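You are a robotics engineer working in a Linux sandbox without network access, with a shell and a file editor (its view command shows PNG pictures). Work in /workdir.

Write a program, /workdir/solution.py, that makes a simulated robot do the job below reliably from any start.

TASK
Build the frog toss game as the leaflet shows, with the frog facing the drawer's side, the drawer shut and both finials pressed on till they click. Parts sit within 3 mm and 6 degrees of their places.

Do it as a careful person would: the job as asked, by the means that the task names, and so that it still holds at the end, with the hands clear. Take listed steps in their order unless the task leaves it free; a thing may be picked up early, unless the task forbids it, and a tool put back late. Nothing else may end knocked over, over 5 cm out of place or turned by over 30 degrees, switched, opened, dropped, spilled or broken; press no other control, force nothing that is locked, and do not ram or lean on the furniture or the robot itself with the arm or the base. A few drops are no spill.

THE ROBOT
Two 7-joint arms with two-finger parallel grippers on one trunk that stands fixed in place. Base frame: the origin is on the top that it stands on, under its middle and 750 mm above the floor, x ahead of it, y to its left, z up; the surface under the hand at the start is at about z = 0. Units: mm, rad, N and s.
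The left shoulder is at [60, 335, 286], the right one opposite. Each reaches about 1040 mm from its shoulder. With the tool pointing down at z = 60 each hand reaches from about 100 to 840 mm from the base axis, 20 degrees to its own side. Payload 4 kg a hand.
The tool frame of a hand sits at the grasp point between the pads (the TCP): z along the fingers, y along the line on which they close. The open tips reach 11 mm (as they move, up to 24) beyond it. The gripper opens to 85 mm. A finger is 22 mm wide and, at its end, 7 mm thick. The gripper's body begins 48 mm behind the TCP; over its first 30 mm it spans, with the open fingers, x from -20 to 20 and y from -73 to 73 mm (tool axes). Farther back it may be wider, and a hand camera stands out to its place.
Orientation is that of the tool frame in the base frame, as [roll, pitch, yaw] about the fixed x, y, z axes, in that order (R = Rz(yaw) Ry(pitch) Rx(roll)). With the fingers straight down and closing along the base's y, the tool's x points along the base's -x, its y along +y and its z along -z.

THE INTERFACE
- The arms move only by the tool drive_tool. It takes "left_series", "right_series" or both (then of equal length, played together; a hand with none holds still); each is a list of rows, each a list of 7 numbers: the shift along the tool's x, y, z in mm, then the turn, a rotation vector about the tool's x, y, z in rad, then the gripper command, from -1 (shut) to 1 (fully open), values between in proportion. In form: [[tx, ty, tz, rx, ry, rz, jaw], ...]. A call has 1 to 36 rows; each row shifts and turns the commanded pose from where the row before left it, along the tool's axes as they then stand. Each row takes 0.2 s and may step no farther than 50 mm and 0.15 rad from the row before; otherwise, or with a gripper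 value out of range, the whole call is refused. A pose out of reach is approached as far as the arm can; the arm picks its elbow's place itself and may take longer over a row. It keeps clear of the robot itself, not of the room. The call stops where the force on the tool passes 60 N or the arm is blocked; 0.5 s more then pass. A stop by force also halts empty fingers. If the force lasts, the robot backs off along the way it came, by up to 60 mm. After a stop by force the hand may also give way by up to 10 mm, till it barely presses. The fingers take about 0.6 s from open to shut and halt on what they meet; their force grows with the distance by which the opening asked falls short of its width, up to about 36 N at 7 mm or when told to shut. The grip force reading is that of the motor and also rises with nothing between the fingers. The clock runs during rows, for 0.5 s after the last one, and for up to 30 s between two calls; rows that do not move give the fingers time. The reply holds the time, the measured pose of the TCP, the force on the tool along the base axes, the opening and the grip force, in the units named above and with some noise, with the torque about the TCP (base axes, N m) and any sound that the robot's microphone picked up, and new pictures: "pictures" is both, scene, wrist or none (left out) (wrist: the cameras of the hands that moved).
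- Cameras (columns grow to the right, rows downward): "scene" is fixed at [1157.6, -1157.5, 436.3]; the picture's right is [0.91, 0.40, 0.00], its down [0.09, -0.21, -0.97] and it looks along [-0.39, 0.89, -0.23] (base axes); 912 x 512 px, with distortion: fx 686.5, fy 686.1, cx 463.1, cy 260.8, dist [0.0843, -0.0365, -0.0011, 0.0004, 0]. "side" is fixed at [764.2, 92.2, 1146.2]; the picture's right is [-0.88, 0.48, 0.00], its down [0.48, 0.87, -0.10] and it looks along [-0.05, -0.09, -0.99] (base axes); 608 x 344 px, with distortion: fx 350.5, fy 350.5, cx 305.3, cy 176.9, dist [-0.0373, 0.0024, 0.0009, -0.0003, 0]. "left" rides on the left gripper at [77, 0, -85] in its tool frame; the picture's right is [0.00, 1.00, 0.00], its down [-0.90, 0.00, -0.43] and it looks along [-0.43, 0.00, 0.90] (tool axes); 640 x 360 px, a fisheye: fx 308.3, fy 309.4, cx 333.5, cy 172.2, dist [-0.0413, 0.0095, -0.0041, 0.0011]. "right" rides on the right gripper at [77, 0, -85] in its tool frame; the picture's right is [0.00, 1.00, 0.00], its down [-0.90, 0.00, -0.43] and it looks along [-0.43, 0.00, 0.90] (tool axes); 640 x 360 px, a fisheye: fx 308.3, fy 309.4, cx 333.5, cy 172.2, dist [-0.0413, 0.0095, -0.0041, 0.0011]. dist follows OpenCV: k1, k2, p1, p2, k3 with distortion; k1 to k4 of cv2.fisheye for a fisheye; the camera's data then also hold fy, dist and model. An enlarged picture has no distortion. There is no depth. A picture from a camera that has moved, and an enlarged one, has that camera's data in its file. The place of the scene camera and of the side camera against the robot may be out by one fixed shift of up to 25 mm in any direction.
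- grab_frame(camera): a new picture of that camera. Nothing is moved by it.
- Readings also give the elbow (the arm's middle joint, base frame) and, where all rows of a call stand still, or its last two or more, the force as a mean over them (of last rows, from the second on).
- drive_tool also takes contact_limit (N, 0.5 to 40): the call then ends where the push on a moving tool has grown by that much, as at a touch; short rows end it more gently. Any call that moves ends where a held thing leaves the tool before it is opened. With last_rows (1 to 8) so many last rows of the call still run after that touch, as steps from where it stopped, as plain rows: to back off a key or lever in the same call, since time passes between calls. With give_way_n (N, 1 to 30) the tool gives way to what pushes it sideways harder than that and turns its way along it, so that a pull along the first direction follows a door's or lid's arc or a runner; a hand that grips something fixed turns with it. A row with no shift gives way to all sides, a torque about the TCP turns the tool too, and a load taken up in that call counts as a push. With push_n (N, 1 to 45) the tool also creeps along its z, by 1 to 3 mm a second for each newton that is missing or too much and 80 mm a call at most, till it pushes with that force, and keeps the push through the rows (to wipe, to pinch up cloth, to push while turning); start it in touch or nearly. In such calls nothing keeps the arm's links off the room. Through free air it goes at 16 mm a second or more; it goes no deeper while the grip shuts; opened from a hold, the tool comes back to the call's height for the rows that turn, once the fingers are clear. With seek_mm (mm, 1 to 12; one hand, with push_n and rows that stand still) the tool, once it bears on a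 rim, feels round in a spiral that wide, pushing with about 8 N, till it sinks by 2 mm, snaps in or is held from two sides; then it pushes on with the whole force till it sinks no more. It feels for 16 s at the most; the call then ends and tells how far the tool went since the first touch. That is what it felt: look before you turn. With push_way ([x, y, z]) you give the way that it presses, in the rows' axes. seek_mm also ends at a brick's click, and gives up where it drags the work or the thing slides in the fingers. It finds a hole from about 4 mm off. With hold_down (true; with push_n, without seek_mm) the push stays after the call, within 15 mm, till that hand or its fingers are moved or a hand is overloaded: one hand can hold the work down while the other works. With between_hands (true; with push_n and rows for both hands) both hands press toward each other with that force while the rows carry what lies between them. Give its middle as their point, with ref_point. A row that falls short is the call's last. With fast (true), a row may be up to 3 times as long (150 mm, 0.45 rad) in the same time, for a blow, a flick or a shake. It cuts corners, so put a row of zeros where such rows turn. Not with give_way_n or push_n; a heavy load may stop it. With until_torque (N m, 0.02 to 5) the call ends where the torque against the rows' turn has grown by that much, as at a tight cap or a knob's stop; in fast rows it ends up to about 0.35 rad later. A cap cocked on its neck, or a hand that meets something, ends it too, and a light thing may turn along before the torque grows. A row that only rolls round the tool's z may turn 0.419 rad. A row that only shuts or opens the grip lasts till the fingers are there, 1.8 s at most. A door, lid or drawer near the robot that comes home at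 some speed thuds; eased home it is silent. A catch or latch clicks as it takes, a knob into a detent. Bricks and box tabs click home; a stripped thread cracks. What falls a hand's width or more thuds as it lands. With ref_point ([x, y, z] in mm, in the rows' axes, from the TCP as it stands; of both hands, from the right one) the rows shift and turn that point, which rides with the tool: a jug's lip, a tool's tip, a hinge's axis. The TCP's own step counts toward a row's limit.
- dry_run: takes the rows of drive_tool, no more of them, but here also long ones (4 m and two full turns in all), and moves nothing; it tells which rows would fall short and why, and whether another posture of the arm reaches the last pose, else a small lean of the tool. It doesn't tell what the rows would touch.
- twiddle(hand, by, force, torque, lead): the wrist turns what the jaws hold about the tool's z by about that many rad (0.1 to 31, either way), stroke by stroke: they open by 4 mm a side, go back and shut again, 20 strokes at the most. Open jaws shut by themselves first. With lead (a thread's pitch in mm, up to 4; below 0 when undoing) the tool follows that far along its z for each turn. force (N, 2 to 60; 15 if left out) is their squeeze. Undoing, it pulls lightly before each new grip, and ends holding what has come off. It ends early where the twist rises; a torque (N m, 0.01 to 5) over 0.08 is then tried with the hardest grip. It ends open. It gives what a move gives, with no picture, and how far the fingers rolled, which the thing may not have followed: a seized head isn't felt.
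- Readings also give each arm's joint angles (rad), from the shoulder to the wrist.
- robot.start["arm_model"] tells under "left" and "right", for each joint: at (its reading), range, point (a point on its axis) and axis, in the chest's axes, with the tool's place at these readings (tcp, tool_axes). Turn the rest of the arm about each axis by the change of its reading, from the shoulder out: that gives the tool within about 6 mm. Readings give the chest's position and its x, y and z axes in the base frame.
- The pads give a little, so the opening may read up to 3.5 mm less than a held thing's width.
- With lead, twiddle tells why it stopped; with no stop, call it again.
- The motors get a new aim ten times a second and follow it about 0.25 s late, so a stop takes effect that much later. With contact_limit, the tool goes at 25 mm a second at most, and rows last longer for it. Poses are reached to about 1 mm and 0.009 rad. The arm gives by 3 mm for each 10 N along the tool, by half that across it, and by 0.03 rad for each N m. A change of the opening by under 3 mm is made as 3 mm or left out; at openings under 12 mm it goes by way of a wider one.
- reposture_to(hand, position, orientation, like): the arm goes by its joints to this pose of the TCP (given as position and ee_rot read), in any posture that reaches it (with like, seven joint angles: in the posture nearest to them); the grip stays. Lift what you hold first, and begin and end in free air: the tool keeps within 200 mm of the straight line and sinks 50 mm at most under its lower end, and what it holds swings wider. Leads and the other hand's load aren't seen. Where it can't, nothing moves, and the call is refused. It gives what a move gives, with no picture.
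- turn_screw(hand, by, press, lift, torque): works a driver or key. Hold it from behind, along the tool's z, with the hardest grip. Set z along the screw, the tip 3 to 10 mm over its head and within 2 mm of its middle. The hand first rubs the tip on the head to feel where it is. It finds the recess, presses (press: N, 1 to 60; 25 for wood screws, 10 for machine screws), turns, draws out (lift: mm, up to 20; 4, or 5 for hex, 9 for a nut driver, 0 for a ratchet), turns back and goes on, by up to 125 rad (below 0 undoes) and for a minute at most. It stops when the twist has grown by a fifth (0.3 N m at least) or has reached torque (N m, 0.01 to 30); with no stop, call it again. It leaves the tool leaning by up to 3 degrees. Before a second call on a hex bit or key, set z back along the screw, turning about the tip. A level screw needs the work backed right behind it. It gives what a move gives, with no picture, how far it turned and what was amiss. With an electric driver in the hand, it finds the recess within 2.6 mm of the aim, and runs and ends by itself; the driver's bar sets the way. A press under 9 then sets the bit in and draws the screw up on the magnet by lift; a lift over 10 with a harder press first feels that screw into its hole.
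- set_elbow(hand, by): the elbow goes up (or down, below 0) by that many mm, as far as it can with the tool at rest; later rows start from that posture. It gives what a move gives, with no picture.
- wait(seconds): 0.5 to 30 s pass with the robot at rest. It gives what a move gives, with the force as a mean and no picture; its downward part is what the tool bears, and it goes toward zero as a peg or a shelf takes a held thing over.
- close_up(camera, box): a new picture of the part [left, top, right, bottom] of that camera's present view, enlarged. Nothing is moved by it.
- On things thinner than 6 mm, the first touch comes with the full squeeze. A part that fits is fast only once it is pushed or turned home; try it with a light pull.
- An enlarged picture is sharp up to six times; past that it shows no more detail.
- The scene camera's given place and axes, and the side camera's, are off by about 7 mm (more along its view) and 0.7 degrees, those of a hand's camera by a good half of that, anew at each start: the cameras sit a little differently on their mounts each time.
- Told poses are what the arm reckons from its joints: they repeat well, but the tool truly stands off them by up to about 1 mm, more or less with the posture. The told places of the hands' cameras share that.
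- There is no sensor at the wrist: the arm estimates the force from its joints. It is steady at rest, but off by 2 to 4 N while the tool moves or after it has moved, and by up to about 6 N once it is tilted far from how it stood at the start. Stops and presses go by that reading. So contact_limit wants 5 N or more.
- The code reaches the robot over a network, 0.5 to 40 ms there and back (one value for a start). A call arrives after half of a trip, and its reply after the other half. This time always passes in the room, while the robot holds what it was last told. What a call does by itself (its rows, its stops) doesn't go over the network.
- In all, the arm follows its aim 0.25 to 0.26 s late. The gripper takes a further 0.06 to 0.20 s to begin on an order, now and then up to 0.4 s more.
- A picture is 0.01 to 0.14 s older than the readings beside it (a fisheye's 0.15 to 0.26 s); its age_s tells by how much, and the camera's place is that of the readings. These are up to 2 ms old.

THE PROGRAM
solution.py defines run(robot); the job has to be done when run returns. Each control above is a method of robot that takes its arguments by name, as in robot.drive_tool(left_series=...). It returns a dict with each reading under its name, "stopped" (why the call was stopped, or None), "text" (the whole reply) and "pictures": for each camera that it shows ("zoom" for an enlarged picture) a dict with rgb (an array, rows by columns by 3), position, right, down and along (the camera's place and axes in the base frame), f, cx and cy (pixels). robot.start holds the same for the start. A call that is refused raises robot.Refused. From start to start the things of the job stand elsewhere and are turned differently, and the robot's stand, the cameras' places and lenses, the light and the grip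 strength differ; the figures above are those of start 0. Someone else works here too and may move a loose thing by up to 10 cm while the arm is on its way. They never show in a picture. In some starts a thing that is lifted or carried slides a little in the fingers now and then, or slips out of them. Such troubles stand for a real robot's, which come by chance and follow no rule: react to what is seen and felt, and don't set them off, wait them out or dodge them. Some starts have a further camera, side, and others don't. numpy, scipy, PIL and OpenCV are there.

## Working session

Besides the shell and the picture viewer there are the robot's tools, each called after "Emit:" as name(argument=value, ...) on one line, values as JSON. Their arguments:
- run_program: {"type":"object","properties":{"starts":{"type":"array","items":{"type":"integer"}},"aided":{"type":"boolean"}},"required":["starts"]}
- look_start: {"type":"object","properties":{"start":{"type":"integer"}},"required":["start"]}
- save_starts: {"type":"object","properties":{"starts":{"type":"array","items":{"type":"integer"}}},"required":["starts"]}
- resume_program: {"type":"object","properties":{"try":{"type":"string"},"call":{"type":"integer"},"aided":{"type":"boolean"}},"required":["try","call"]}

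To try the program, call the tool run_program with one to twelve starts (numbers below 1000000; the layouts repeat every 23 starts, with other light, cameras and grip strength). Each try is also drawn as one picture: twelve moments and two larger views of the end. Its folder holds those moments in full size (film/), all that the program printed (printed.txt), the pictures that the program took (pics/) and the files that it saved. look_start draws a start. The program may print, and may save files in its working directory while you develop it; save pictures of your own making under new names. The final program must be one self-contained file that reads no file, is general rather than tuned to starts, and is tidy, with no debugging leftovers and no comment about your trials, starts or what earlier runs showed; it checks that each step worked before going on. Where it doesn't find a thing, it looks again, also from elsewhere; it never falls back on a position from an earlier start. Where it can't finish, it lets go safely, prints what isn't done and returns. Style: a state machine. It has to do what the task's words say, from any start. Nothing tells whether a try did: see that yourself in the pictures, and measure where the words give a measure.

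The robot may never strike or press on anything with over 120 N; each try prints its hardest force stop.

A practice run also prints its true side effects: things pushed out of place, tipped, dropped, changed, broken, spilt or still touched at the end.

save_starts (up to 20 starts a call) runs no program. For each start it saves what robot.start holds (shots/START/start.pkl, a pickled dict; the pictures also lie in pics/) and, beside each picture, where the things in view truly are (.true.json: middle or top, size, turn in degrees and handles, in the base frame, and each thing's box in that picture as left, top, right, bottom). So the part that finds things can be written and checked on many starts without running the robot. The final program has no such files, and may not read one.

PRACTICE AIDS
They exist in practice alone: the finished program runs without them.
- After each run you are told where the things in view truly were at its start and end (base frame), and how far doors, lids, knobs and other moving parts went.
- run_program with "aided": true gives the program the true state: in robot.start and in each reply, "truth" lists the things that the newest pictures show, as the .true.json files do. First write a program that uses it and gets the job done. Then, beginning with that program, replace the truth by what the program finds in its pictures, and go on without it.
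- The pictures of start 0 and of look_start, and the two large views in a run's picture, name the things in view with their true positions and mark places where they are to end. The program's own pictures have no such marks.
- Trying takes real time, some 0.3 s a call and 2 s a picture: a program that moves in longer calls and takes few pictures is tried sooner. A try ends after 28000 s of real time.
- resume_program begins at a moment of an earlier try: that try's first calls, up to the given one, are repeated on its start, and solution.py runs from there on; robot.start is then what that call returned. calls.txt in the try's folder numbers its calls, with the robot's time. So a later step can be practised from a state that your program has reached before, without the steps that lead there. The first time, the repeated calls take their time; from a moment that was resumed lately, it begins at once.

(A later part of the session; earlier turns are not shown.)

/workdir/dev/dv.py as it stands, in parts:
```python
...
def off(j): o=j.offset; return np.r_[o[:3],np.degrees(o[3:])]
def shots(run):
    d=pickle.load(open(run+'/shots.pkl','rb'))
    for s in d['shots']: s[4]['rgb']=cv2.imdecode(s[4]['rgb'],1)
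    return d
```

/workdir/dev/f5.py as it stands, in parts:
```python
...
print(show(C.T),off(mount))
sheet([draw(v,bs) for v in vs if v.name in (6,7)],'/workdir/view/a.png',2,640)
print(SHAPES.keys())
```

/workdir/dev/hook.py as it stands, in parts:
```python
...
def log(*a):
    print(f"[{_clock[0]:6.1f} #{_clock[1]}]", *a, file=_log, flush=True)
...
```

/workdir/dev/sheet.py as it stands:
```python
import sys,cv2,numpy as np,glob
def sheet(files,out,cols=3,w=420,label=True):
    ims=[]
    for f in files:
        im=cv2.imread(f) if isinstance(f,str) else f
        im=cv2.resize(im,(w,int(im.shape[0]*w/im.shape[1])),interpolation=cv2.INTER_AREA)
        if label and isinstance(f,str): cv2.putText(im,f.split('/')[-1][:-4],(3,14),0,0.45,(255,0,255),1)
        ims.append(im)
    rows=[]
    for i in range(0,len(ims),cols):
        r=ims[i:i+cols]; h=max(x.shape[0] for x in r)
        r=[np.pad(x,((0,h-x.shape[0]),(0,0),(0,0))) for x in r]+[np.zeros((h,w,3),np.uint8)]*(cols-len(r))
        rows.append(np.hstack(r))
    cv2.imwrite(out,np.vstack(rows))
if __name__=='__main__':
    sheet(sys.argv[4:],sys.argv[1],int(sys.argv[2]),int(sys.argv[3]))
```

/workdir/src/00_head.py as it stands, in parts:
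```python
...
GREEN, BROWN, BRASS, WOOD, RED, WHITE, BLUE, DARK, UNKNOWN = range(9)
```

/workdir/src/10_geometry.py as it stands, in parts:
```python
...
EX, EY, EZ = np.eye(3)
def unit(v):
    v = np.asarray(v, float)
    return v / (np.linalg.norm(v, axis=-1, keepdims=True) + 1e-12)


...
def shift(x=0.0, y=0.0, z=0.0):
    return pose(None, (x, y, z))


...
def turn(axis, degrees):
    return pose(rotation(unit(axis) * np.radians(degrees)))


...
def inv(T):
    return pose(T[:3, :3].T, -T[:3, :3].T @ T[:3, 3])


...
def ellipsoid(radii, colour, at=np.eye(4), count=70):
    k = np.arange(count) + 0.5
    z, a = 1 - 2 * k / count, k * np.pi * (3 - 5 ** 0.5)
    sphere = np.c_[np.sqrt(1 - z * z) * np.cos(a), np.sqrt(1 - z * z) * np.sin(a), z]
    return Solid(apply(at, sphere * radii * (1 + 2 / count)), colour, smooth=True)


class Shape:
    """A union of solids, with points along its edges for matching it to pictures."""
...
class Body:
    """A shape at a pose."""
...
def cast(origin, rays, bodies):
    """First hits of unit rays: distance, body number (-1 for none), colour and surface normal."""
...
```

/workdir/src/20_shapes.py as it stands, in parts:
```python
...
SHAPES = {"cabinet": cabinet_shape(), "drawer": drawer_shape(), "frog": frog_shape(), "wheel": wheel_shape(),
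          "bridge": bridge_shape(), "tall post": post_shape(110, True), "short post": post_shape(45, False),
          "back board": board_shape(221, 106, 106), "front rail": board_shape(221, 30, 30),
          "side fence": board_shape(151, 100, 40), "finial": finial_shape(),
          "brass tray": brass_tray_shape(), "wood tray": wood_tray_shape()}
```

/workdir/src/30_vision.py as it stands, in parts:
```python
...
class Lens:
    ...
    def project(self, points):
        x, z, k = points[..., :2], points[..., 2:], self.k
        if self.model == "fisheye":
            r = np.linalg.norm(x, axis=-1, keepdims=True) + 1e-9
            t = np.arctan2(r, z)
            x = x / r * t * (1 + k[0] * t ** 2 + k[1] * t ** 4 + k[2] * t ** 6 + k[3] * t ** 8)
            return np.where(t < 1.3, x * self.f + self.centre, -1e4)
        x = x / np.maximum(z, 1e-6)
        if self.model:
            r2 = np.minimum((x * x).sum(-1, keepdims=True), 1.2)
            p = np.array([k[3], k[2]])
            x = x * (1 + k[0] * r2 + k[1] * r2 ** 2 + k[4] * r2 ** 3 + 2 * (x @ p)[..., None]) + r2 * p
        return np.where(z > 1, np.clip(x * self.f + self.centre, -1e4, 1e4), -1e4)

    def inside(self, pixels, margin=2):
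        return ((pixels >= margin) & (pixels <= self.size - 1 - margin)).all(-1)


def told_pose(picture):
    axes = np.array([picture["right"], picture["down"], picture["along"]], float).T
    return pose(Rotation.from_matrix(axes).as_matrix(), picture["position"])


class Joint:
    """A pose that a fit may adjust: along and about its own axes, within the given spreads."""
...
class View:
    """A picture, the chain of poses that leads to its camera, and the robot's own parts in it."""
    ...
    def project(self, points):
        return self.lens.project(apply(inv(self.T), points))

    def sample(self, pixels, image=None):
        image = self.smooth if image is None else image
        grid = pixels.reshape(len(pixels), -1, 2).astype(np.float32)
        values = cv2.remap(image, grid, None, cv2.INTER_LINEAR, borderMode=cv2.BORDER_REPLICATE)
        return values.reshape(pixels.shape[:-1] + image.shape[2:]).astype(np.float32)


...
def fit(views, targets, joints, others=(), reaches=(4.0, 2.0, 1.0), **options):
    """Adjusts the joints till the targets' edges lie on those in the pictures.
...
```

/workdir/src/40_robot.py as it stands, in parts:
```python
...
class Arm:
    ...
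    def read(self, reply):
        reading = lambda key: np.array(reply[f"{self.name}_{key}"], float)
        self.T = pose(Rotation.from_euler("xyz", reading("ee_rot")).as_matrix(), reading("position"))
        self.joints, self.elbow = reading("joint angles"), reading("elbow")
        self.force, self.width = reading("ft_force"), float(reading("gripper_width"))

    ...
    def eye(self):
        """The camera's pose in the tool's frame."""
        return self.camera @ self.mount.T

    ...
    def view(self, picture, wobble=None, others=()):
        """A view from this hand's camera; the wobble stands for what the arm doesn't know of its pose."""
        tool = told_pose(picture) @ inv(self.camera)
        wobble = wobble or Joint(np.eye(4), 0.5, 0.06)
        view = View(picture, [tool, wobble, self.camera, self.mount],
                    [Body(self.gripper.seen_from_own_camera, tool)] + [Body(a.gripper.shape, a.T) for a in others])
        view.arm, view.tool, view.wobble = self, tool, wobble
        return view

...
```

Emit:
run_program(starts=[3,8,9,15,17,18,19,20], aided=true)

```text
start 3: the program ran to its end; ended at 91 s after 66 calls; force stops 0; side effects: none; picture: runs/017_start3/film.png
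truly, at the start (base frame, mm): frog game cabinet middle [597.0, 57.0, 48.0], turned -14.0 degrees; short post middle [470.0, 282.0, 38.0], turned -175.0 degrees; short post middle [581.0, 476.0, 30.0], turned -52.0 degrees; tall post middle [601.0, 247.0, 77.0], turned 87.0 degrees; tall post middle [666.0, 244.0, 77.0], turned 87.0 degrees; back board middle [586.0, 444.0, 61.0], turned 177.0 degrees; front rail middle [584.0, 402.0, 23.0], turned 177.0 degrees; side fence middle [617.0, 358.0, 58.0], turned 177.0 degrees; side fence middle [614.0, 316.0, 58.0], turned 177.0 degrees; brass bridge middle [693.0, -393.0, 27.0], turned 66.0 degrees; brass bridge middle [672.0, -254.0, 34.0], turned 90.0 degrees; brass frog middle [749.0, -180.0, 30.0], turned -27.0 degrees; paddle wheel middle [607.0, -219.0, 30.0], turned 90.0 degrees; token drawer middle [497.0, -248.0, 30.0], turned 90.0 degrees; finial middle [598.0, -397.0, 12.0], turned 107.0 degrees; finial middle [715.0, -244.0, 20.0], turned -104.0 degrees
truly, at the end (base frame, mm): frog game cabinet middle [597.0, 57.0, 48.0], turned -14.0 degrees; short post middle [470.0, 282.0, 38.0], turned -175.0 degrees; short post middle [581.0, 476.0, 30.0], turned -52.0 degrees; tall post middle [601.0, 247.0, 77.0], turned 87.0 degrees; tall post middle [666.0, 244.0, 77.0], turned 87.0 degrees; back board middle [586.0, 444.0, 61.0], turned 177.0 degrees; front rail middle [584.0, 402.0, 23.0], turned 177.0 degrees; side fence middle [617.0, 358.0, 58.0], turned 177.0 degrees; side fence middle [614.0, 316.0, 58.0], turned 177.0 degrees; brass bridge middle [693.0, -393.0, 27.0], turned 66.0 degrees; brass bridge middle [672.0, -254.0, 34.0], turned 90.0 degrees; brass frog middle [749.0, -180.0, 30.0],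 turned -27.0 degrees; paddle wheel middle [607.0, -219.0, 30.0], turned 90.0 degrees; token drawer middle [497.0, -248.0, 30.0], turned 90.0 degrees; finial middle [598.0, -397.0, 12.0], turned 107.0 degrees; finial middle [715.0, -244.0, 20.0], turned -104.0 degrees

start 8: the program ran to its end; ended at 91 s after 66 calls; force stops 0; side effects: none; picture: runs/017_start8/film.png
truly, at the start (base frame, mm): frog game cabinet middle [606.0, -8.0, 48.0], turned -26.0 degrees; short post middle [483.0, 198.0, 38.0], turned 154.0 degrees; short post middle [563.0, 232.0, 38.0], turned 120.0 degrees; tall post middle [656.0, 236.0, 77.0], turned 99.0 degrees; tall post middle [721.0, 246.0, 77.0], turned 99.0 degrees; back board middle [601.0, 425.0, 61.0], turned -171.0 degrees; front rail middle [608.0, 383.0, 23.0], turned -171.0 degrees; side fence middle [649.0, 347.0, 58.0], turned -171.0 degrees; side fence middle [655.0, 306.0, 58.0], turned -171.0 degrees; brass bridge middle [629.0, -413.0, 31.0], turned 80.0 degrees; brass bridge middle [635.0, -330.0, 31.0], turned -80.0 degrees; brass frog middle [729.0, -226.0, 28.0], turned 58.0 degrees; paddle wheel middle [587.0, -273.0, 30.0], turned 89.0 degrees; token drawer middle [477.0, -302.0, 30.0], turned 89.0 degrees; finial middle [738.0, -398.0, 12.0], turned -149.0 degrees; finial middle [736.0, -347.0, 13.0], turned 33.0 degrees
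truly, at the end (base frame, mm): frog game cabinet middle [606.0, -8.0, 48.0], turned -26.0 degrees; short post middle [483.0, 198.0, 38.0], turned 154.0 degrees; short post middle [563.0, 232.0, 38.0], turned 120.0 degrees; tall post middle [656.0, 236.0, 77.0], turned 99.0 degrees; tall post middle [721.0, 246.0, 77.0], turned 99.0 degrees; back board middle [601.0, 425.0, 61.0], turned -171.0 degrees; front rail middle [608.0, 383.0, 23.0], turned -171.0 degrees; side fence middle [649.0, 347.0, 58.0], turned -171.0 degrees; side fence middle [655.0, 306.0, 58.0], turned -171.0 degrees; brass bridge middle [629.0, -413.0, 31.0], turned 80.0 degrees; brass bridge middle [635.0, -330.0, 31.0], turned -80.0 degrees; brass frog middle [729.0, -226.0, 28.0], turned 58.0 degrees; paddle wheel middle [587.0, -273.0, 30.0], turned 89.0 degrees; token drawer middle [477.0, -302.0, 30.0], turned 89.0 degrees; finial middle [738.0, -398.0, 12.0], turned -149.0 degrees; finial middle [736.0, -347.0, 13.0], turned 33.0 degrees

start 9: the program ran to its end; ended at 91 s after 66 calls; force stops 0; side effects: none; picture: runs/017_start9/film.png
truly, at the start (base frame, mm): frog game cabinet middle [599.0, 52.0, 48.0], turned -13.0 degrees; short post middle [467.0, 207.0, 30.0], turned 115.0 degrees; short post middle [540.0, 357.0, 38.0], turned -156.0 degrees; tall post middle [633.0, 284.0, 77.0], turned 80.0 degrees; tall post middle [697.0, 273.0, 77.0], turned 80.0 degrees; back board middle [641.0, 480.0, 61.0], turned 170.0 degrees; front rail middle [634.0, 439.0, 23.0], turned 170.0 degrees; side fence middle [662.0, 391.0, 58.0], turned 170.0 degrees; side fence middle [655.0, 350.0, 58.0], turned 170.0 degrees; brass bridge middle [740.0, -351.0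, 27.0], turned 127.0 degrees; brass bridge middle [705.0, -312.0, 21.0], turned 7.0 degrees; brass frog middle [757.0, -171.0, 30.0], turned 149.0 degrees; paddle wheel middle [614.0, -225.0, 30.0], turned 90.0 degrees; token drawer middle [504.0, -255.0, 30.0], turned 90.0 degrees; finial middle [581.0, -111.0, 15.0], turned 133.0 degrees; finial middle [615.0, -305.0, 20.0], turned 90.0 degrees
truly, at the end (base frame, mm): frog game cabinet middle [599.0, 52.0, 48.0], turned -13.0 degrees; short post middle [467.0, 207.0, 30.0], turned 115.0 degrees; short post middle [540.0, 357.0, 38.0], turned -156.0 degrees; tall post middle [633.0, 284.0, 77.0], turned 80.0 degrees; tall post middle [697.0, 273.0, 77.0], turned 80.0 degrees; back board middle [641.0, 480.0, 61.0], turned 170.0 degrees; front rail middle [634.0, 439.0, 23.0], turned 170.0 degrees; side fence middle [662.0, 391.0, 58.0], turned 170.0 degrees; side fence middle [655.0, 350.0, 58.0], turned 170.0 degrees; brass bridge middle [740.0, -351.0, 27.0], turned 127.0 degrees; brass bridge middle [705.0, -312.0, 21.0], turned 7.0 degrees; brass frog middle [757.0, -171.0, 30.0], turned 149.0 degrees; paddle wheel middle [614.0, -225.0, 30.0], turned 90.0 degrees; token drawer middle [504.0, -255.0, 30.0], turned 90.0 degrees; finial middle [581.0, -111.0, 15.0], turned 133.0 degrees; finial middle [615.0, -305.0, 20.0], turned 90.0 degrees

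start 15: the program ran to its end; ended at 88 s after 54 calls; force stops 0; side effects: none; picture: runs/017_start15/film.png
truly, at the start (base frame, mm): frog game cabinet middle [431.0, -54.0, 48.0], turned 15.0 degrees; short post middle [213.0, 125.0, 38.0], turned -135.0 degrees; short post middle [305.0, 171.0, 38.0], turned 88.0 degrees; tall post middle [373.0, 192.0, 77.0], turned 133.0 degrees; tall post middle [420.0, 236.0, 77.0], turned 133.0 degrees; back board middle [222.0, 318.0, 61.0], turned -137.0 degrees; front rail middle [250.0, 287.0, 23.0], turned -137.0 degrees; side fence middle [305.0, 280.0, 58.0], turned -137.0 degrees; side fence middle [333.0, 249.0, 58.0], turned -137.0 degrees; brass bridge middle [605.0, -132.0, 27.0], turned 76.0 degrees; brass bridge middle [795.0, -96.0, 27.0], turned 77.0 degrees; brass frog middle [718.0, -92.0, 40.0], turned 136.0 degrees; paddle wheel middle [706.0, -176.0, 30.0], turned 136.0 degrees; token drawer middle [640.0, -328.0, 30.0], turned 142.0 degrees; finial middle [847.0, -159.0, 20.0], turned 79.0 degrees; finial middle [763.0, -216.0, 20.0], turned -116.0 degrees
truly, at the end (base frame, mm): frog game cabinet middle [431.0, -54.0, 48.0], turned 15.0 degrees; short post middle [213.0, 125.0, 38.0], turned -135.0 degrees; short post middle [305.0, 171.0, 38.0], turned 88.0 degrees; tall post middle [373.0, 192.0, 77.0], turned 133.0 degrees; tall post middle [420.0, 236.0, 77.0], turned 133.0 degrees; back board middle [222.0, 318.0, 61.0], turned -137.0 degrees; front rail middle [250.0, 287.0, 23.0], turned -137.0 degrees; side fence middle [305.0, 280.0, 58.0], turned -137.0 degrees; side fence middle [333.0, 249.0, 58.0], turned -137.0 degrees; brass bridge middle [605.0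, -132.0, 27.0], turned 76.0 degrees; brass bridge middle [795.0, -96.0, 27.0], turned 77.0 degrees; brass frog middle [718.0, -92.0, 40.0], turned 136.0 degrees; paddle wheel middle [706.0, -176.0, 30.0], turned 136.0 degrees; token drawer middle [640.0, -328.0, 30.0], turned 142.0 degrees; finial middle [847.0, -159.0, 20.0], turned 79.0 degrees; finial middle [763.0, -216.0, 20.0], turned -116.0 degrees

start 17: the program ran to its end; ended at 96 s after 66 calls; force stops 0; side effects: none; picture: runs/017_start17/film.png
truly, at the start (base frame, mm): frog game cabinet middle [496.0, 56.0, 48.0], turned -163.0 degrees; short post middle [450.0, 369.0, 38.0], turned 65.0 degrees; short post middle [577.0, 271.0, 23.0], turned 140.0 degrees; tall post middle [593.0, 240.0, 77.0], turned 87.0 degrees; tall post middle [657.0, 236.0, 77.0], turned 87.0 degrees; back board middle [578.0, 436.0, 61.0], turned 177.0 degrees; front rail middle [576.0, 394.0, 23.0], turned 177.0 degrees; side fence middle [608.0, 350.0, 58.0], turned 177.0 degrees; side fence middle [606.0, 308.0, 58.0], turned 177.0 degrees; brass bridge middle [631.0, -392.0, 27.0], turned -147.0 degrees; brass bridge middle [627.0, -267.0, 34.0], turned 92.0 degrees; brass frog middle [704.0, -219.0, 30.0], turned -38.0 degrees; paddle wheel middle [561.0, -234.0, 30.0], turned 92.0 degrees; token drawer middle [452.0, -267.0, 30.0], turned 92.0 degrees; finial middle [576.0, -386.0, 20.0], turned -102.0 degrees; finial middle [661.0, -297.0, 20.0], turned 90.0 degrees
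truly, at the end (base frame, mm): frog game cabinet middle [496.0, 56.0, 48.0], turned -163.0 degrees; short post middle [450.0, 369.0, 38.0], turned 65.0 degrees; short post middle [577.0, 271.0, 23.0], turned 140.0 degrees; tall post middle [593.0, 240.0, 77.0], turned 87.0 degrees; tall post middle [657.0, 236.0, 77.0], turned 87.0 degrees; back board middle [578.0, 436.0, 61.0], turned 177.0 degrees; front rail middle [576.0, 394.0, 23.0], turned 177.0 degrees; side fence middle [608.0, 350.0, 58.0], turned 177.0 degrees; side fence middle [606.0, 308.0, 58.0], turned 177.0 degrees; brass bridge middle [631.0, -392.0, 27.0], turned -147.0 degrees; brass bridge middle [627.0, -267.0, 34.0], turned 92.0 degrees; brass frog middle [704.0, -219.0, 30.0], turned -38.0 degrees; paddle wheel middle [561.0, -234.0, 30.0], turned 92.0 degrees; token drawer middle [452.0, -267.0, 30.0], turned 92.0 degrees; finial middle [576.0, -386.0, 20.0], turned -102.0 degrees; finial middle [661.0, -297.0, 20.0], turned 90.0 degrees

start 18: the program ran to its end; ended at 96 s after 66 calls; force stops 0; side effects: none; picture: runs/017_start18/film.png
truly, at the start (base frame, mm): frog game cabinet middle [565.0, 12.0, 48.0], turned 8.0 degrees; short post middle [464.0, 296.0, 38.0], turned -142.0 degrees; short post middle [671.0, 164.0, 30.0], turned -96.0 degrees; tall post middle [630.0, 207.0, 77.0], turned 94.0 degrees; tall post middle [695.0, 211.0, 77.0], turned 94.0 degrees; back board middle [592.0, 399.0, 61.0], turned -176.0 degrees; front rail middle [594.0, 358.0, 23.0], turned -176.0 degrees; side fence middle [632.0, 318.0, 58.0], turned -176.0 degrees; side fence middle [635.0, 276.0, 58.0], turned -176.0 degrees; brass bridge middle [681.0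, -399.0, 14.0], turned 77.0 degrees; brass bridge middle [713.0, -259.0, 10.0], turned -36.0 degrees; brass frog middle [604.0, -218.0, 38.0], turned 77.0 degrees; paddle wheel middle [578.0, -312.0, 30.0], turned 96.0 degrees; token drawer middle [472.0, -354.0, 30.0], turned 96.0 degrees; finial middle [638.0, -446.0, 20.0], turned 173.0 degrees; finial middle [689.0, -319.0, 20.0], turned -151.0 degrees
truly, at the end (base frame, mm): frog game cabinet middle [565.0, 12.0, 48.0], turned 8.0 degrees; short post middle [464.0, 296.0, 38.0], turned -142.0 degrees; short post middle [671.0, 164.0, 30.0], turned -96.0 degrees; tall post middle [630.0, 207.0, 77.0], turned 94.0 degrees; tall post middle [695.0, 211.0, 77.0], turned 94.0 degrees; back board middle [592.0, 399.0, 61.0], turned -176.0 degrees; front rail middle [594.0, 358.0, 23.0], turned -176.0 degrees; side fence middle [632.0, 318.0, 58.0], turned -176.0 degrees; side fence middle [635.0, 276.0, 58.0], turned -176.0 degrees; brass bridge middle [681.0, -399.0, 14.0], turned 77.0 degrees; brass bridge middle [713.0, -259.0, 10.0], turned -36.0 degrees; brass frog middle [604.0, -218.0, 38.0], turned 77.0 degrees; paddle wheel middle [578.0, -312.0, 30.0], turned 96.0 degrees; token drawer middle [472.0, -354.0, 30.0], turned 96.0 degrees; finial middle [638.0, -446.0, 20.0], turned 173.0 degrees; finial middle [689.0, -319.0, 20.0], turned -151.0 degrees

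start 19: the program ran to its end; ended at 92 s after 66 calls; force stops 0; side effects: none; picture: runs/017_start19/film.png
truly, at the start (base frame, mm): frog game cabinet middle [579.0, 13.0, 48.0], turned -96.0 degrees; short post middle [445.0, 321.0, 38.0], turned 3.0 degrees; short post middle [538.0, 222.0, 40.0], turned 88.0 degrees; tall post middle [603.0, 220.0, 77.0], turned 88.0 degrees; tall post middle [668.0, 217.0, 77.0], turned 88.0 degrees; back board middle [585.0, 415.0, 61.0], turned 178.0 degrees; front rail middle [584.0, 373.0, 23.0], turned 178.0 degrees; side fence middle [617.0, 330.0, 58.0], turned 178.0 degrees; side fence middle [615.0, 288.0, 58.0], turned 178.0 degrees; brass bridge middle [646.0, -420.0, 27.0], turned -87.0 degrees; brass bridge middle [720.0, -352.0, 27.0], turned -2.0 degrees; brass frog middle [761.0, -244.0, 17.0], turned -89.0 degrees; paddle wheel middle [588.0, -275.0, 30.0], turned 92.0 degrees; token drawer middle [479.0, -308.0, 30.0], turned 92.0 degrees; finial middle [566.0, -456.0, 11.0], turned -176.0 degrees; finial middle [591.0, -354.0, 20.0], turned 92.0 degrees
truly, at the end (base frame, mm): frog game cabinet middle [579.0, 13.0, 48.0], turned -96.0 degrees; short post middle [445.0, 321.0, 38.0], turned 3.0 degrees; short post middle [538.0, 222.0, 40.0], turned 88.0 degrees; tall post middle [603.0, 220.0, 77.0], turned 88.0 degrees; tall post middle [668.0, 217.0, 77.0], turned 88.0 degrees; back board middle [585.0, 415.0, 61.0], turned 178.0 degrees; front rail middle [584.0, 373.0, 23.0], turned 178.0 degrees; side fence middle [617.0, 330.0, 58.0], turned 178.0 degrees; side fence middle [615.0, 288.0, 58.0], turned 178.0 degrees; brass bridge middle [646.0, -420.0, 27.0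], turned -87.0 degrees; brass bridge middle [720.0, -352.0, 27.0], turned -2.0 degrees; brass frog middle [761.0, -244.0, 17.0], turned -89.0 degrees; paddle wheel middle [588.0, -275.0, 30.0], turned 92.0 degrees; token drawer middle [479.0, -308.0, 30.0], turned 92.0 degrees; finial middle [566.0, -456.0, 11.0], turned -176.0 degrees; finial middle [591.0, -354.0, 20.0], turned 92.0 degrees

start 20: the program ran to its end; ended at 98 s after 66 calls; force stops 0; side effects: none; picture: runs/017_start20/film.png
truly, at the start (base frame, mm): frog game cabinet middle [485.0, 51.0, 48.0], turned 167.0 degrees; short post middle [461.0, 231.0, 38.0], turned -157.0 degrees; short post middle [573.0, 172.0, 11.0], turned -151.0 degrees; tall post middle [638.0, 258.0, 77.0], turned 91.0 degrees; tall post middle [703.0, 258.0, 77.0], turned 91.0 degrees; back board middle [612.0, 453.0, 61.0], turned -179.0 degrees; front rail middle [612.0, 411.0, 23.0], turned -179.0 degrees; side fence middle [647.0, 369.0, 58.0], turned -179.0 degrees; side fence middle [648.0, 327.0, 58.0], turned -179.0 degrees; brass bridge middle [715.0, -343.0, 27.0], turned -10.0 degrees; brass bridge middle [638.0, -303.0, 31.0], turned -156.0 degrees; brass frog middle [662.0, -103.0, 27.0], turned 176.0 degrees; paddle wheel middle [614.0, -231.0, 30.0], turned 88.0 degrees; token drawer middle [485.0, -309.0, 30.0], turned 87.0 degrees; finial middle [610.0, -366.0, 20.0], turned 88.0 degrees; finial middle [470.0, -166.0, 20.0], turned -178.0 degrees
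truly, at the end (base frame, mm): frog game cabinet middle [485.0, 51.0, 48.0], turned 167.0 degrees; short post middle [461.0, 231.0, 38.0], turned -157.0 degrees; short post middle [573.0, 172.0, 11.0], turned -151.0 degrees; tall post middle [638.0, 258.0, 77.0], turned 91.0 degrees; tall post middle [703.0, 258.0, 77.0], turned 91.0 degrees; back board middle [612.0, 453.0, 61.0], turned -179.0 degrees; front rail middle [612.0, 411.0, 23.0], turned -179.0 degrees; side fence middle [647.0, 369.0, 58.0], turned -179.0 degrees; side fence middle [648.0, 327.0, 58.0], turned -179.0 degrees; brass bridge middle [715.0, -343.0, 27.0], turned -10.0 degrees; brass bridge middle [638.0, -303.0, 31.0], turned -156.0 degrees; brass frog middle [662.0, -103.0, 27.0], turned 176.0 degrees; paddle wheel middle [614.0, -231.0, 30.0], turned 88.0 degrees; token drawer middle [485.0, -309.0, 30.0], turned 87.0 degrees; finial middle [610.0, -366.0, 20.0], turned 88.0 degrees; finial middle [470.0, -166.0, 20.0], turned -178.0 degrees
```

```bash
cd /workdir/dev; cat >> dv.py <<'EOF'
RUNS={int(r.split('start')[1]):r for r in sorted(glob.glob('/workdir/runs/016_*')+glob.glob('/workdir/runs/017_*'))}
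RUNS=dict(sorted(RUNS.items()))
EOF
cat > mos.py <<'EOF'
from dv import *
ims=[]
for s,r in RUNS.items():
    d=shots(r); X,Y=np.meshgrid(np.arange(1000,-50,-3.),np.arange(750,-750,-3.),indexing='ij'); P=np.stack([X,Y,0*X+8],-1)
    st=[]
    for tag,arm,T,w,p in d['shots']:
        if tag not in('survey','start'): continue
        v=View(p,[told_pose(p)]); uv=v.project(P); im=v.sample(uv); ok=v.lens.inside(uv)&((uv[...,1]<215)|(np.abs(uv[...,0]-333)<70))&(np.abs(uv[...,0]-333)<290)
        st.append(np.where(ok[...,None],im,np.nan))
    im=np.nan_to_num(np.nanmedian(st,0)).astype(np.uint8)[...,::-1].copy(); cv2.putText(im,str(s),(5,25),0,0.9,(255,0,255),2)
    for x in range(0,1001,200): cv2.line(im,(0,(1000-x)//3),(8,(1000-x)//3),(255,255,255))
    for y in (330,-330): cv2.circle(im,((750-y)//3,940//3),15,(255,0,255))
    ims.append(im)
sheet(ims,'/workdir/view/a.png',4,480)
EOF
python3 mos.py 2>/dev/null
```

```text
(no output)
```

View /workdir/view/a.png

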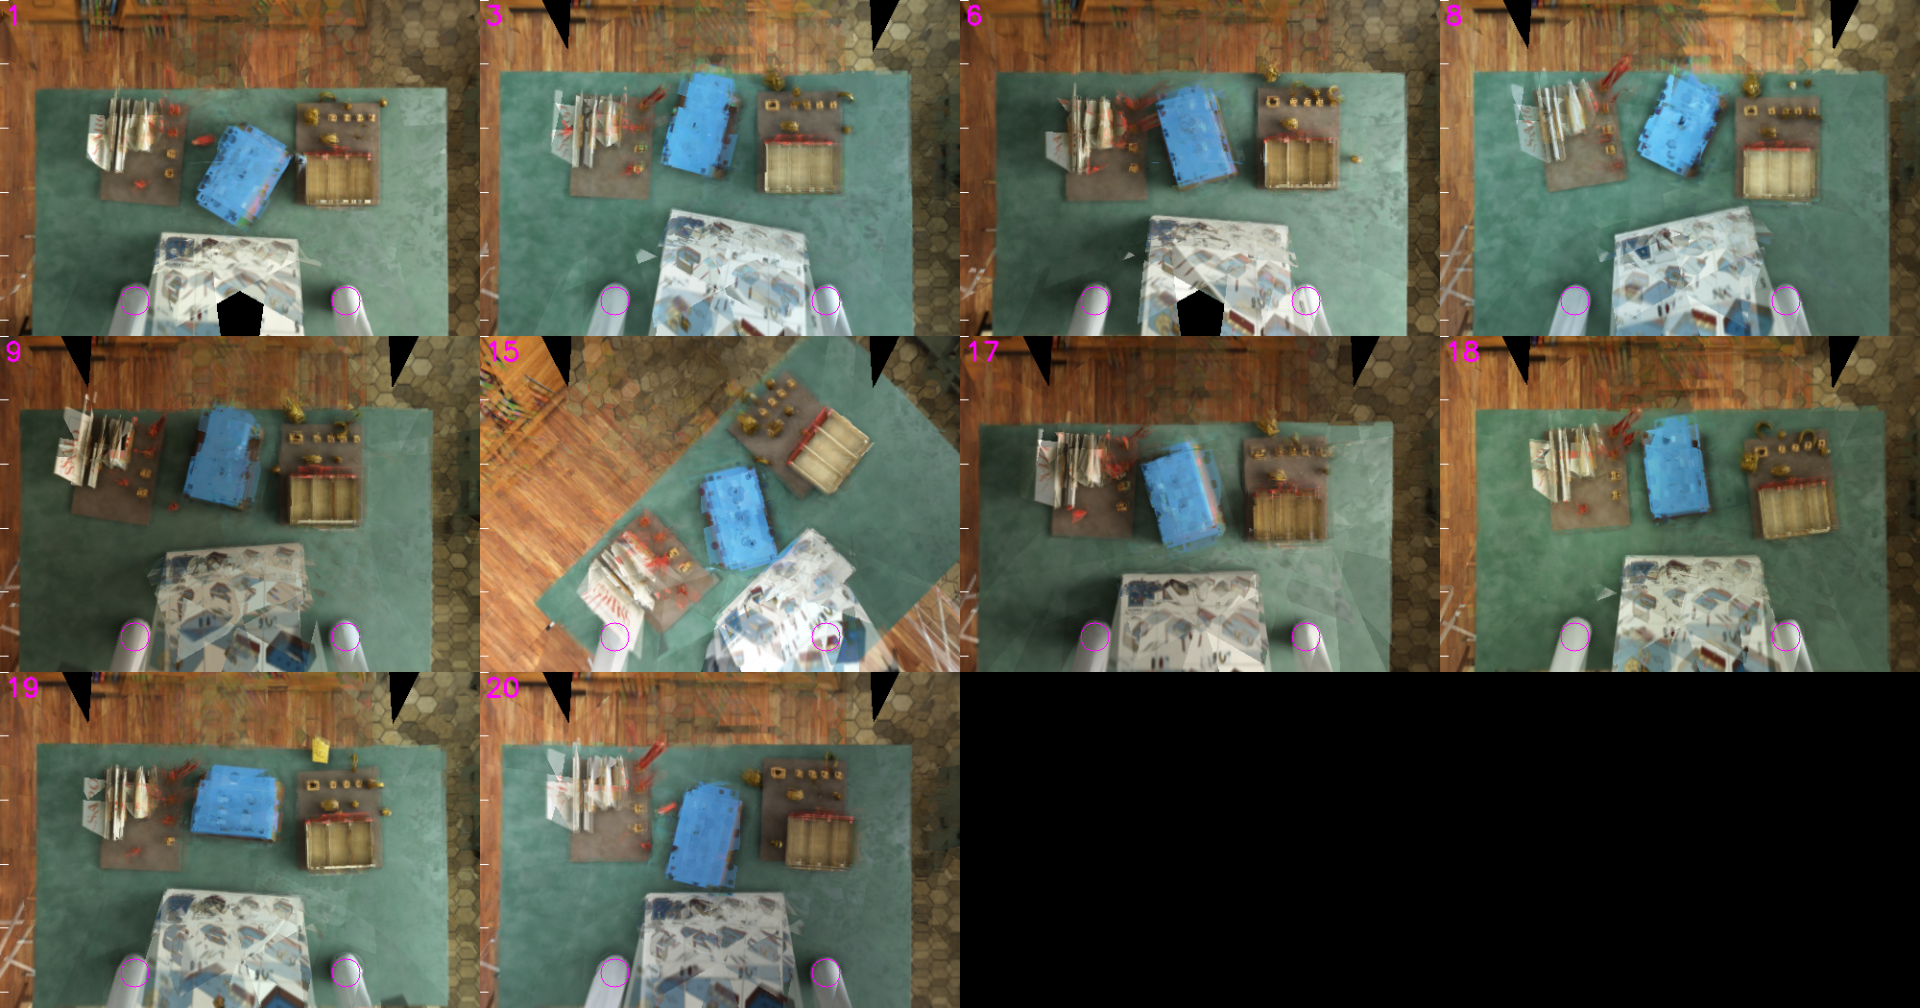

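```bash
cd /workdir/dev && cat >> dv.py <<'EOF'
class FakeArm(Arm):
    def __init__(s,name,camera):
        s.name=name; s.side=1 if name=='left' else -1; s.camera=camera; s.mount=Joint(np.eye(4),4.0,0.5); s.load=None; s.width=85
def make_views(d,use_tcp=False):
    arms={n:FakeArm(n,c) for n,c in d['camera'].items()}; vs=[]
    for tag,n,T,w,p in d['shots']:
        a=arms[n]; a.width=w; v=a.view(p); v.tag=tag
        if use_tcp: v.chain[0]=T
        vs.append(v)
    return arms,vs
def truth_pose(t,dx=0,dy=0,z=0,dyaw=0): return shift(*t['centre'][:2],z)@turn(EZ,t['yaw']+dyaw)@shift(dx,dy)
EOF
cat > c1.py <<'EOF'
from dv import *
for s,r in RUNS.items():
  d=shots(r); tr={t['name']:t for t in d['truth']}
  for tcp in (0,1):
    arms,vs=make_views(d,tcp); sv=[v for v in vs if v.tag=='survey']; cv_=[v for v in vs if v.tag.startswith('cab')]
    T0=truth_pose(tr['frog game cabinet']); C=Joint(T0,(8,8,.3),(.02,.02,3)); b=Body(SHAPES['cabinet'],T0)
    ms=[a.mount for a in arms.values()]
    t=time.time(); sh=fit(sv,[(b,[C])],[C]+ms,reaches=(10,6,3)); sh=fit(sv,[(b,[C])],[C]+ms+[v.wobble for v in sv],reaches=(2,))
    if not tcp: print(s,'survey',np.round(sh,2),off(C)[[0,1,2,5]],off(ms[0]),off(ms[1]),round(time.time()-t,1))
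    sh=fit(sv+cv_,[(b,[C])],[C]+ms+[v.wobble for v in sv+cv_],reaches=(3,1.5))
    w=np.array([off(v.wobble) for v in sv+cv_])
    print(s,'all   ',np.round(sh,2),off(C)[[0,1,2,5]],off(ms[0]),off(ms[1]),'wob',np.sqrt((w[:,:3]**2).mean()).round(3),np.sqrt((w[:,3:]**2).mean()).round(3))
EOF
python3 c1.py
```

```text
1 survey [0.87] [ 1.03 -0.9   0.02  0.39] [ 1.74  1.57 -0.06 -0.12  0.07  0.16] [ 0.64 -2.59  3.74  0.02 -0.12  0.12] 0.3
1 all    [0.88] [ 0.77 -0.92  0.12  0.39] [ 1.59  1.46  0.44 -0.06  0.06  0.15] [ 0.05 -2.77  3.87  0.02 -0.07  0.15] wob 0.309 0.025
1 all    [0.88] [ 0.62 -0.61  0.11  0.42] [ 1.04  0.98  0.47 -0.08 -0.01  0.03] [ 0.26 -2.57  4.05 -0.04 -0.19  0.08] wob 0.214 0.02
3 survey [0.87] [ 0.34 -0.17  0.05 -0.04] [ 2.56  0.91  2.46  0.19  0.03 -0.23] [ 4.73  0.49  7.26 -0.21 -0.16  0.56] 0.3
3 all    [0.89] [-0.01 -0.49  0.06 -0.07] [ 2.17  0.69  2.31  0.16  0.02 -0.18] [ 4.82  0.35  6.7  -0.23 -0.14  0.52] wob 0.261 0.025
3 all    [0.89] [ 0.35 -0.65  0.05 -0.1 ] [ 3.29  0.57  2.04  0.11 -0.05 -0.15] [ 4.28  0.75  6.36 -0.26 -0.14  0.54] wob 0.237 0.023
6 survey [0.87] [-0.37  0.48  0.05 -0.02] [ 2.77 -4.2   3.87 -0.38  0.37  0.13] [ 2.35 -4.85  1.57 -0.39  0.11  0.04] 0.3
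6 all    [0.87] [-0.59  0.51  0.06  0.02] [ 2.82 -3.8   3.98 -0.28  0.35  0.15] [ 1.88 -3.3   1.05 -0.18  0.12  0.05] wob 0.224 0.028
6 all    [0.87] [-0.46  0.35  0.05 -0.03] [ 3.18 -3.16  4.61 -0.24  0.33  0.11] [ 2.29 -3.37  0.85 -0.15  0.07  0.07] wob 0.217 0.028
8 survey [0.88] [ 0.25 -0.41  0.08 -0.1 ] [ 1.6  -1.76  6.3  -0.   -0.04  0.3 ] [ 2.06 -1.61  7.56 -0.41  0.33  0.34] 0.3
8 all    [0.88] [ 0.32 -0.3   0.06 -0.06] [ 1.44 -1.27  6.93  0.07 -0.03  0.3 ] [ 2.12 -1.04  7.9  -0.31  0.3   0.36] wob 0.166 0.019
8 all    [0.88] [ 0.1  -0.11  0.1  -0.  ] [ 0.21 -1.65  6.63  0.08  0.06  0.21] [ 1.95 -0.31  8.41 -0.28  0.42  0.35] wob 0.151 0.016
9 survey [0.88] [ 0.18  0.99 -0.01  0.03] [ 1.71  0.03 -5.51 -0.05 -0.04  0.2 ] [ 5.2  -2.46  3.26 -0.19  0.19 -0.19] 0.3
9 all    [0.9] [ 0.    0.93 -0.    0.01] [ 1.53  0.31 -5.    0.02 -0.04  0.23] [ 4.47 -2.34  3.14 -0.18  0.24 -0.21] wob 0.153 0.016
9 all    [0.9] [0.38 0.09 0.05 0.01] [ 0.85  0.11 -4.63 -0.   -0.07  0.2 ] [ 5.44 -1.95  3.37 -0.17  0.1  -0.18] wob 0.173 0.016
15 survey [0.89] [ 0.5   0.32 -0.01 -0.28] [-1.15  1.17  0.39 -0.21 -0.12  0.33] [ 0.77  2.94  0.34 -0.43 -0.13 -0.12] 0.3
15 all    [0.91] [ 0.58  0.51  0.05 -0.31] [-2.43  0.69  1.17 -0.2  -0.03  0.37] [ 0.3   2.27  0.59 -0.48 -0.11 -0.12] wob 0.217 0.019
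15 all    [0.91] [ 0.34  0.24  0.1  -0.26] [-2.12  0.22  1.16 -0.15 -0.07  0.35] [-0.16  2.53  0.86 -0.48 -0.05 -0.17] wob 0.275 0.022
17 survey [0.9] [-0.23  0.73  0.04  0.01] [-3.33  0.84  6.38 -0.04  0.19 -0.  ] [-1.98 -4.65 -0.08  0.41 -0.02 -0.35] 0.3
17 all    [0.89] [0.17 0.94 0.06 0.04] [-3.8   0.58  5.89 -0.07  0.22  0.06] [-2.21 -4.86  0.15  0.42 -0.02 -0.4 ] wob 0.165 0.014
17 all    [0.89] [ 0.4   0.23  0.05 -0.02] [-2.86  1.17  6.08  0.03  0.15  0.03] [-2.98 -5.22  0.01  0.53  0.11 -0.34] wob 0.141 0.012
18 survey [0.85] [-0.22 -0.74 -0.01 -0.37] [ 0.07 -1.54 -4.51 -0.32  0.14  0.22] [ 3.87  3.49  3.08 -0.21 -0.23  0.28] 0.3
18 all    [0.88] [-0.55 -0.66 -0.01 -0.38] [-0.37 -1.6  -4.28 -0.3   0.15  0.26] [ 2.95  3.66  3.32 -0.22 -0.15  0.25] wob 0.168 0.023
18 all    [0.88] [-0.19 -0.38 -0.   -0.43] [-0.66 -1.28 -3.98 -0.37  0.17  0.39] [ 3.37  2.69  3.65 -0.36 -0.25  0.36] wob 0.206 0.026
19 survey [0.92] [ 1.38 -0.93 -0.03  0.31] [ 1.08 -3.56 -0.89 -0.27  0.58 -0.28] [ 2.76  0.72 -7.44 -0.33  0.19  0.61] 0.3
19 all    [0.92] [ 1.71 -0.96 -0.02  0.3 ] [ 1.59 -3.99 -1.06 -0.29  0.51 -0.28] [ 3.31  1.13 -6.45 -0.23  0.1   0.58] wob 0.222 0.021
19 all    [0.92] [ 1.13 -0.98 -0.04  0.23] [ 2.19 -2.15 -0.82 -0.16  0.58 -0.19] [ 2.91  0.33 -6.81 -0.24  0.23  0.69] wob 0.227 0.021
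20 survey [0.88] [1.1  0.43 0.04 0.2 ] [ 6.53  3.65  4.34 -0.09  0.05 -0.69] [-3.33 -1.16  4.51  0.12  0.47 -0.17] 0.3
20 all    [0.9] [0.6  0.6  0.11 0.26] [ 5.82  3.02  3.96 -0.11  0.1  -0.69] [-4.66 -1.61  4.04  0.09  0.56 -0.12] wob 0.199 0.018
20 all    [0.9] [-0.01  0.42  0.1   0.23] [ 6.76  3.42  4.18 -0.19  0.02 -0.74] [-4.92 -1.63  3.24  0.04  0.46 -0.08] wob 0.177 0.017
```

```bash
cd /workdir && python3 - <<'EOF'
p='src/30_vision.py'; s=open(p).read()
s=s.replace('''    def inside(self, pixels, margin=2):
        return ((pixels >= margin) & (pixels <= self.size - 1 - margin)).all(-1)
''','''    def rays(self, pixels):
        x, k = (pixels - self.centre) / self.f, self.k
        if self.model != "fisheye":
            return unit(np.concatenate([x, np.ones_like(x[..., :1])], -1))
        r = t = np.linalg.norm(x, axis=-1, keepdims=True)
        for _ in range(4):
            t = r / (1 + k[0] * t ** 2 + k[1] * t ** 4 + k[2] * t ** 6 + k[3] * t ** 8)
        return np.concatenate([unit(x) * np.sin(t), np.cos(t)], -1)

    def inside(self, pixels, margin=2):
        return ((pixels >= margin) & (pixels <= self.size - 1 - margin)).all(-1)
''')
s=s.replace('''        x = x / np.maximum(z, 1e-6)
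        if self.model:
            r2 = np.minimum((x * x).sum(-1, keepdims=True), 1.2)
            p = np.array([k[3], k[2]])
            x = x * (1 + k[0] * r2 + k[1] * r2 ** 2 + k[4] * r2 ** 3 + 2 * (x @ p)[..., None]) + r2 * p
        return np.where(z > 1, np.clip(x * self.f + self.centre, -1e4, 1e4), -1e4)
''','''        return np.where(z > 1, np.clip(x / np.maximum(z, 1) * self.f + self.centre, -1e4, 1e4), -1e4)
''')
s=s.replace("return np.where(t < 1.3, x * self.f + self.centre, -1e4)","return np.where(t < 0.97, x * self.f + self.centre, -1e4)")
open(p,'w').write(s)
p='src/40_robot.py'; s=open(p).read()
s=s.replace("        tool = told_pose(picture) @ inv(self.camera)\n","        tool = self.T\n")
open(p,'w').write(s)
p='dev/dv.py'; s=open(p).read()
s=s.replace("a=arms[n]; a.width=w; v=a.view(p); v.tag=tag","a=arms[n]; a.width=w; a.T=T; v=a.view(p); v.tag=tag")
s+='''
KIND={'frog game cabinet':'cabinet','token drawer':'drawer','brass frog':'frog','paddle wheel':'wheel','brass bridge':'bridge'}
def true_bodies(truth,loose=True):
    B=[]; first=True
    for t in truth:
        k=KIND.get(t['name'],t['name']); S=SHAPES[k]
        if t['tilt']>2 and k!='wheel': continue
        R=turn(EZ,t['yaw'])@turn(EX,15 if k=='wheel' else 0)
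        T=shift(*t['centre'])@R@shift(*-S.middle)
        if k=='cabinet': T[2,3]=0
        if loose or k not in('frog','bridge','finial','short post'): B.append(Body(S,T,k))
        if k=='wheel': B.append(Body(SHAPES['brass tray'],truth_pose(t),'brass tray'))
        if k=='tall post' and first: first=False; B.append(Body(SHAPES['wood tray'],truth_pose(t,dyaw=-90),'wood tray'))
    return B
def calibrated(r):
    d=shots(r); arms,vs=make_views(d); B=true_bodies(d['truth']); sv=[v for v in vs if v.tag in('survey',) or v.tag.startswith('cab')]
    ms=[a.mount for a in arms.values()]; c=B[0]; C=Joint(c.T,(8,8,.3),(.02,.02,3))
    fit(sv,[(c,[C])],[C]+ms,B,reaches=(10,6,3)); fit(sv,[(c,[C])],[C]+ms+[v.wobble for v in sv],B,reaches=(2,))
    return d,arms,vs,B
'''
open(p,'w').write(s)
EOF
cd dev; cat > c2.py <<'EOF'
from dv import *
out={}
for s,r in RUNS.items():
    d,arms,vs,B=calibrated(r); sv=[v for v in vs if v.tag!='start']
    for b in B[1:]:
        if b.name in('drawer','brass tray','wood tray','side fence','back board','front rail','tall post'):
            J=Joint(b.T,2,1); sh=fit(sv,[(b,[J])],[J],B,reaches=(3,1.5)); 
            if s in(3,15): print(s,b.name,np.round(sh,2),off(J))
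    tilted=[np.array(t['centre']) for t in d['truth'] if t['tilt']>2 and 'wheel' not in t['name']]
    S=[]
    for vi,v in enumerate(vs):
        px=np.stack(np.meshgrid(np.arange(0,v.lens.size[0],5.),np.arange(0,v.lens.size[1],5.)),-1); T=v.T
        rays=v.lens.rays(px).reshape(-1,3)@T[:3,:3].T
        dist,wh,col,nrm=cast(T[:3,3],rays,B+v.robot_parts+[Body(Shape([ellipsoid((45,45,45),UNKNOWN)],1e3),shift(*c)) for c in tilted])
        g=T[:3,3]+rays*(-T[2,3]/np.minimum(rays[:,2:],-1e-3))
        col=np.where(wh<0,np.where((g[:,0]>380)&(g[:,0]<700)&(np.abs(g[:,1])<560)&(s!=15),GREEN,UNKNOWN),col)
        names=np.array([b.name for b in B]+['robot']*len(v.robot_parts)+['x']*len(tilted)+['none'])[wh]
        col=np.where((names=='cabinet')&(col==WOOD),9,col); col=np.where((names=='drawer')&(col==WOOD),10,col)
        col=col.reshape(px.shape[:2]); same=ndimage.minimum_filter(col,3)==ndimage.maximum_filter(col,3)
        same&=(v.lens.rays(px)[...,2]>0.6)
        S.append(np.c_[v.sample(px)[same],col[same],np.full(same.sum(),vi),np.full(same.sum(),v.arm.side)])
    out[s]=np.vstack(S)
pickle.dump(out,open('/workdir/view/colours.pkl','wb'))
pal={GREEN:(0,200,0),BROWN:(200,0,200),BRASS:(0,255,255),WOOD:(0,120,255),RED:(0,0,255),WHITE:(255,255,255),BLUE:(255,120,0),10:(160,220,160)}
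ims=[]
for s,S in out.items():
    im=np.zeros((400,400,3),np.uint8); L=np.log(S[:,:3]+8); u=L[:,0]-L[:,1]; w=L[:,2]-L[:,1]
    for c,pc in pal.items():
        i=np.flatnonzero(S[:,3]==c); i=i[np.random.permutation(len(i))[:2500]]
        im[np.clip(120-w[i]*130,0,399).astype(int),np.clip(150+u[i]*150,0,399).astype(int)]=pc
    im[120,::4]=128; im[::4,150]=128; cv2.putText(im,str(s),(5,25),0,0.9,(255,0,255),2); ims.append(im)
sheet(ims,'/workdir/view/a.png',5,400)
EOF
python3 c2.py
```

```text
3 tall post [0.9] [-0.26 -0.73 -3.03 -0.14  0.14 -0.3 ]
3 wood tray [0.79] [ 0.45 -0.4  -1.81 -0.13 -0.06 -0.  ]
3 tall post [0.89] [-0.98 -0.78 -2.92 -0.19  0.11 -1.3 ]
3 back board [0.8] [-0.95  1.04 -2.36  0.15 -0.17 -0.34]
3 front rail [0.84] [-0.95  1.84 -2.21  1.36  0.07 -0.23]
3 side fence [0.47] [-0.36  1.18 -0.87  1.84  0.71 -0.62]
3 side fence [0.46] [-1.16  1.51 -1.33  0.85  0.67  0.16]
3 brass tray [0.86] [-0.13  0.04 -1.89  0.2   0.1  -0.48]
3 drawer [0.86] [-0.75  1.7  -2.37  0.33  0.03 -0.24]
15 tall post [0.86] [ 0.19 -0.05 -3.04 -0.12 -0.1  -0.76]
15 wood tray [0.88] [-0.05  0.03 -2.04 -0.15 -0.26 -0.3 ]
15 tall post [0.92] [-0.11 -0.77 -2.44 -0.24 -0.18 -0.14]
15 back board [0.75] [-0.67  0.66 -0.58  0.2  -0.04  0.05]
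15 front rail [0.75] [-0.83  2.1  -0.97  4.02 -0.46 -0.44]
15 side fence [0.47] [ 0.12 -1.07 -1.06  0.42  0.31 -0.6 ]
15 side fence [0.46] [-0.95  0.39 -1.72  1.47  1.04 -0.11]
15 brass tray [0.87] [-0.94 -1.25 -1.86 -0.21  0.12  0.01]
15 drawer [0.89] [-0.61  1.04 -2.12 -0.13 -0.04 -0.21]
```

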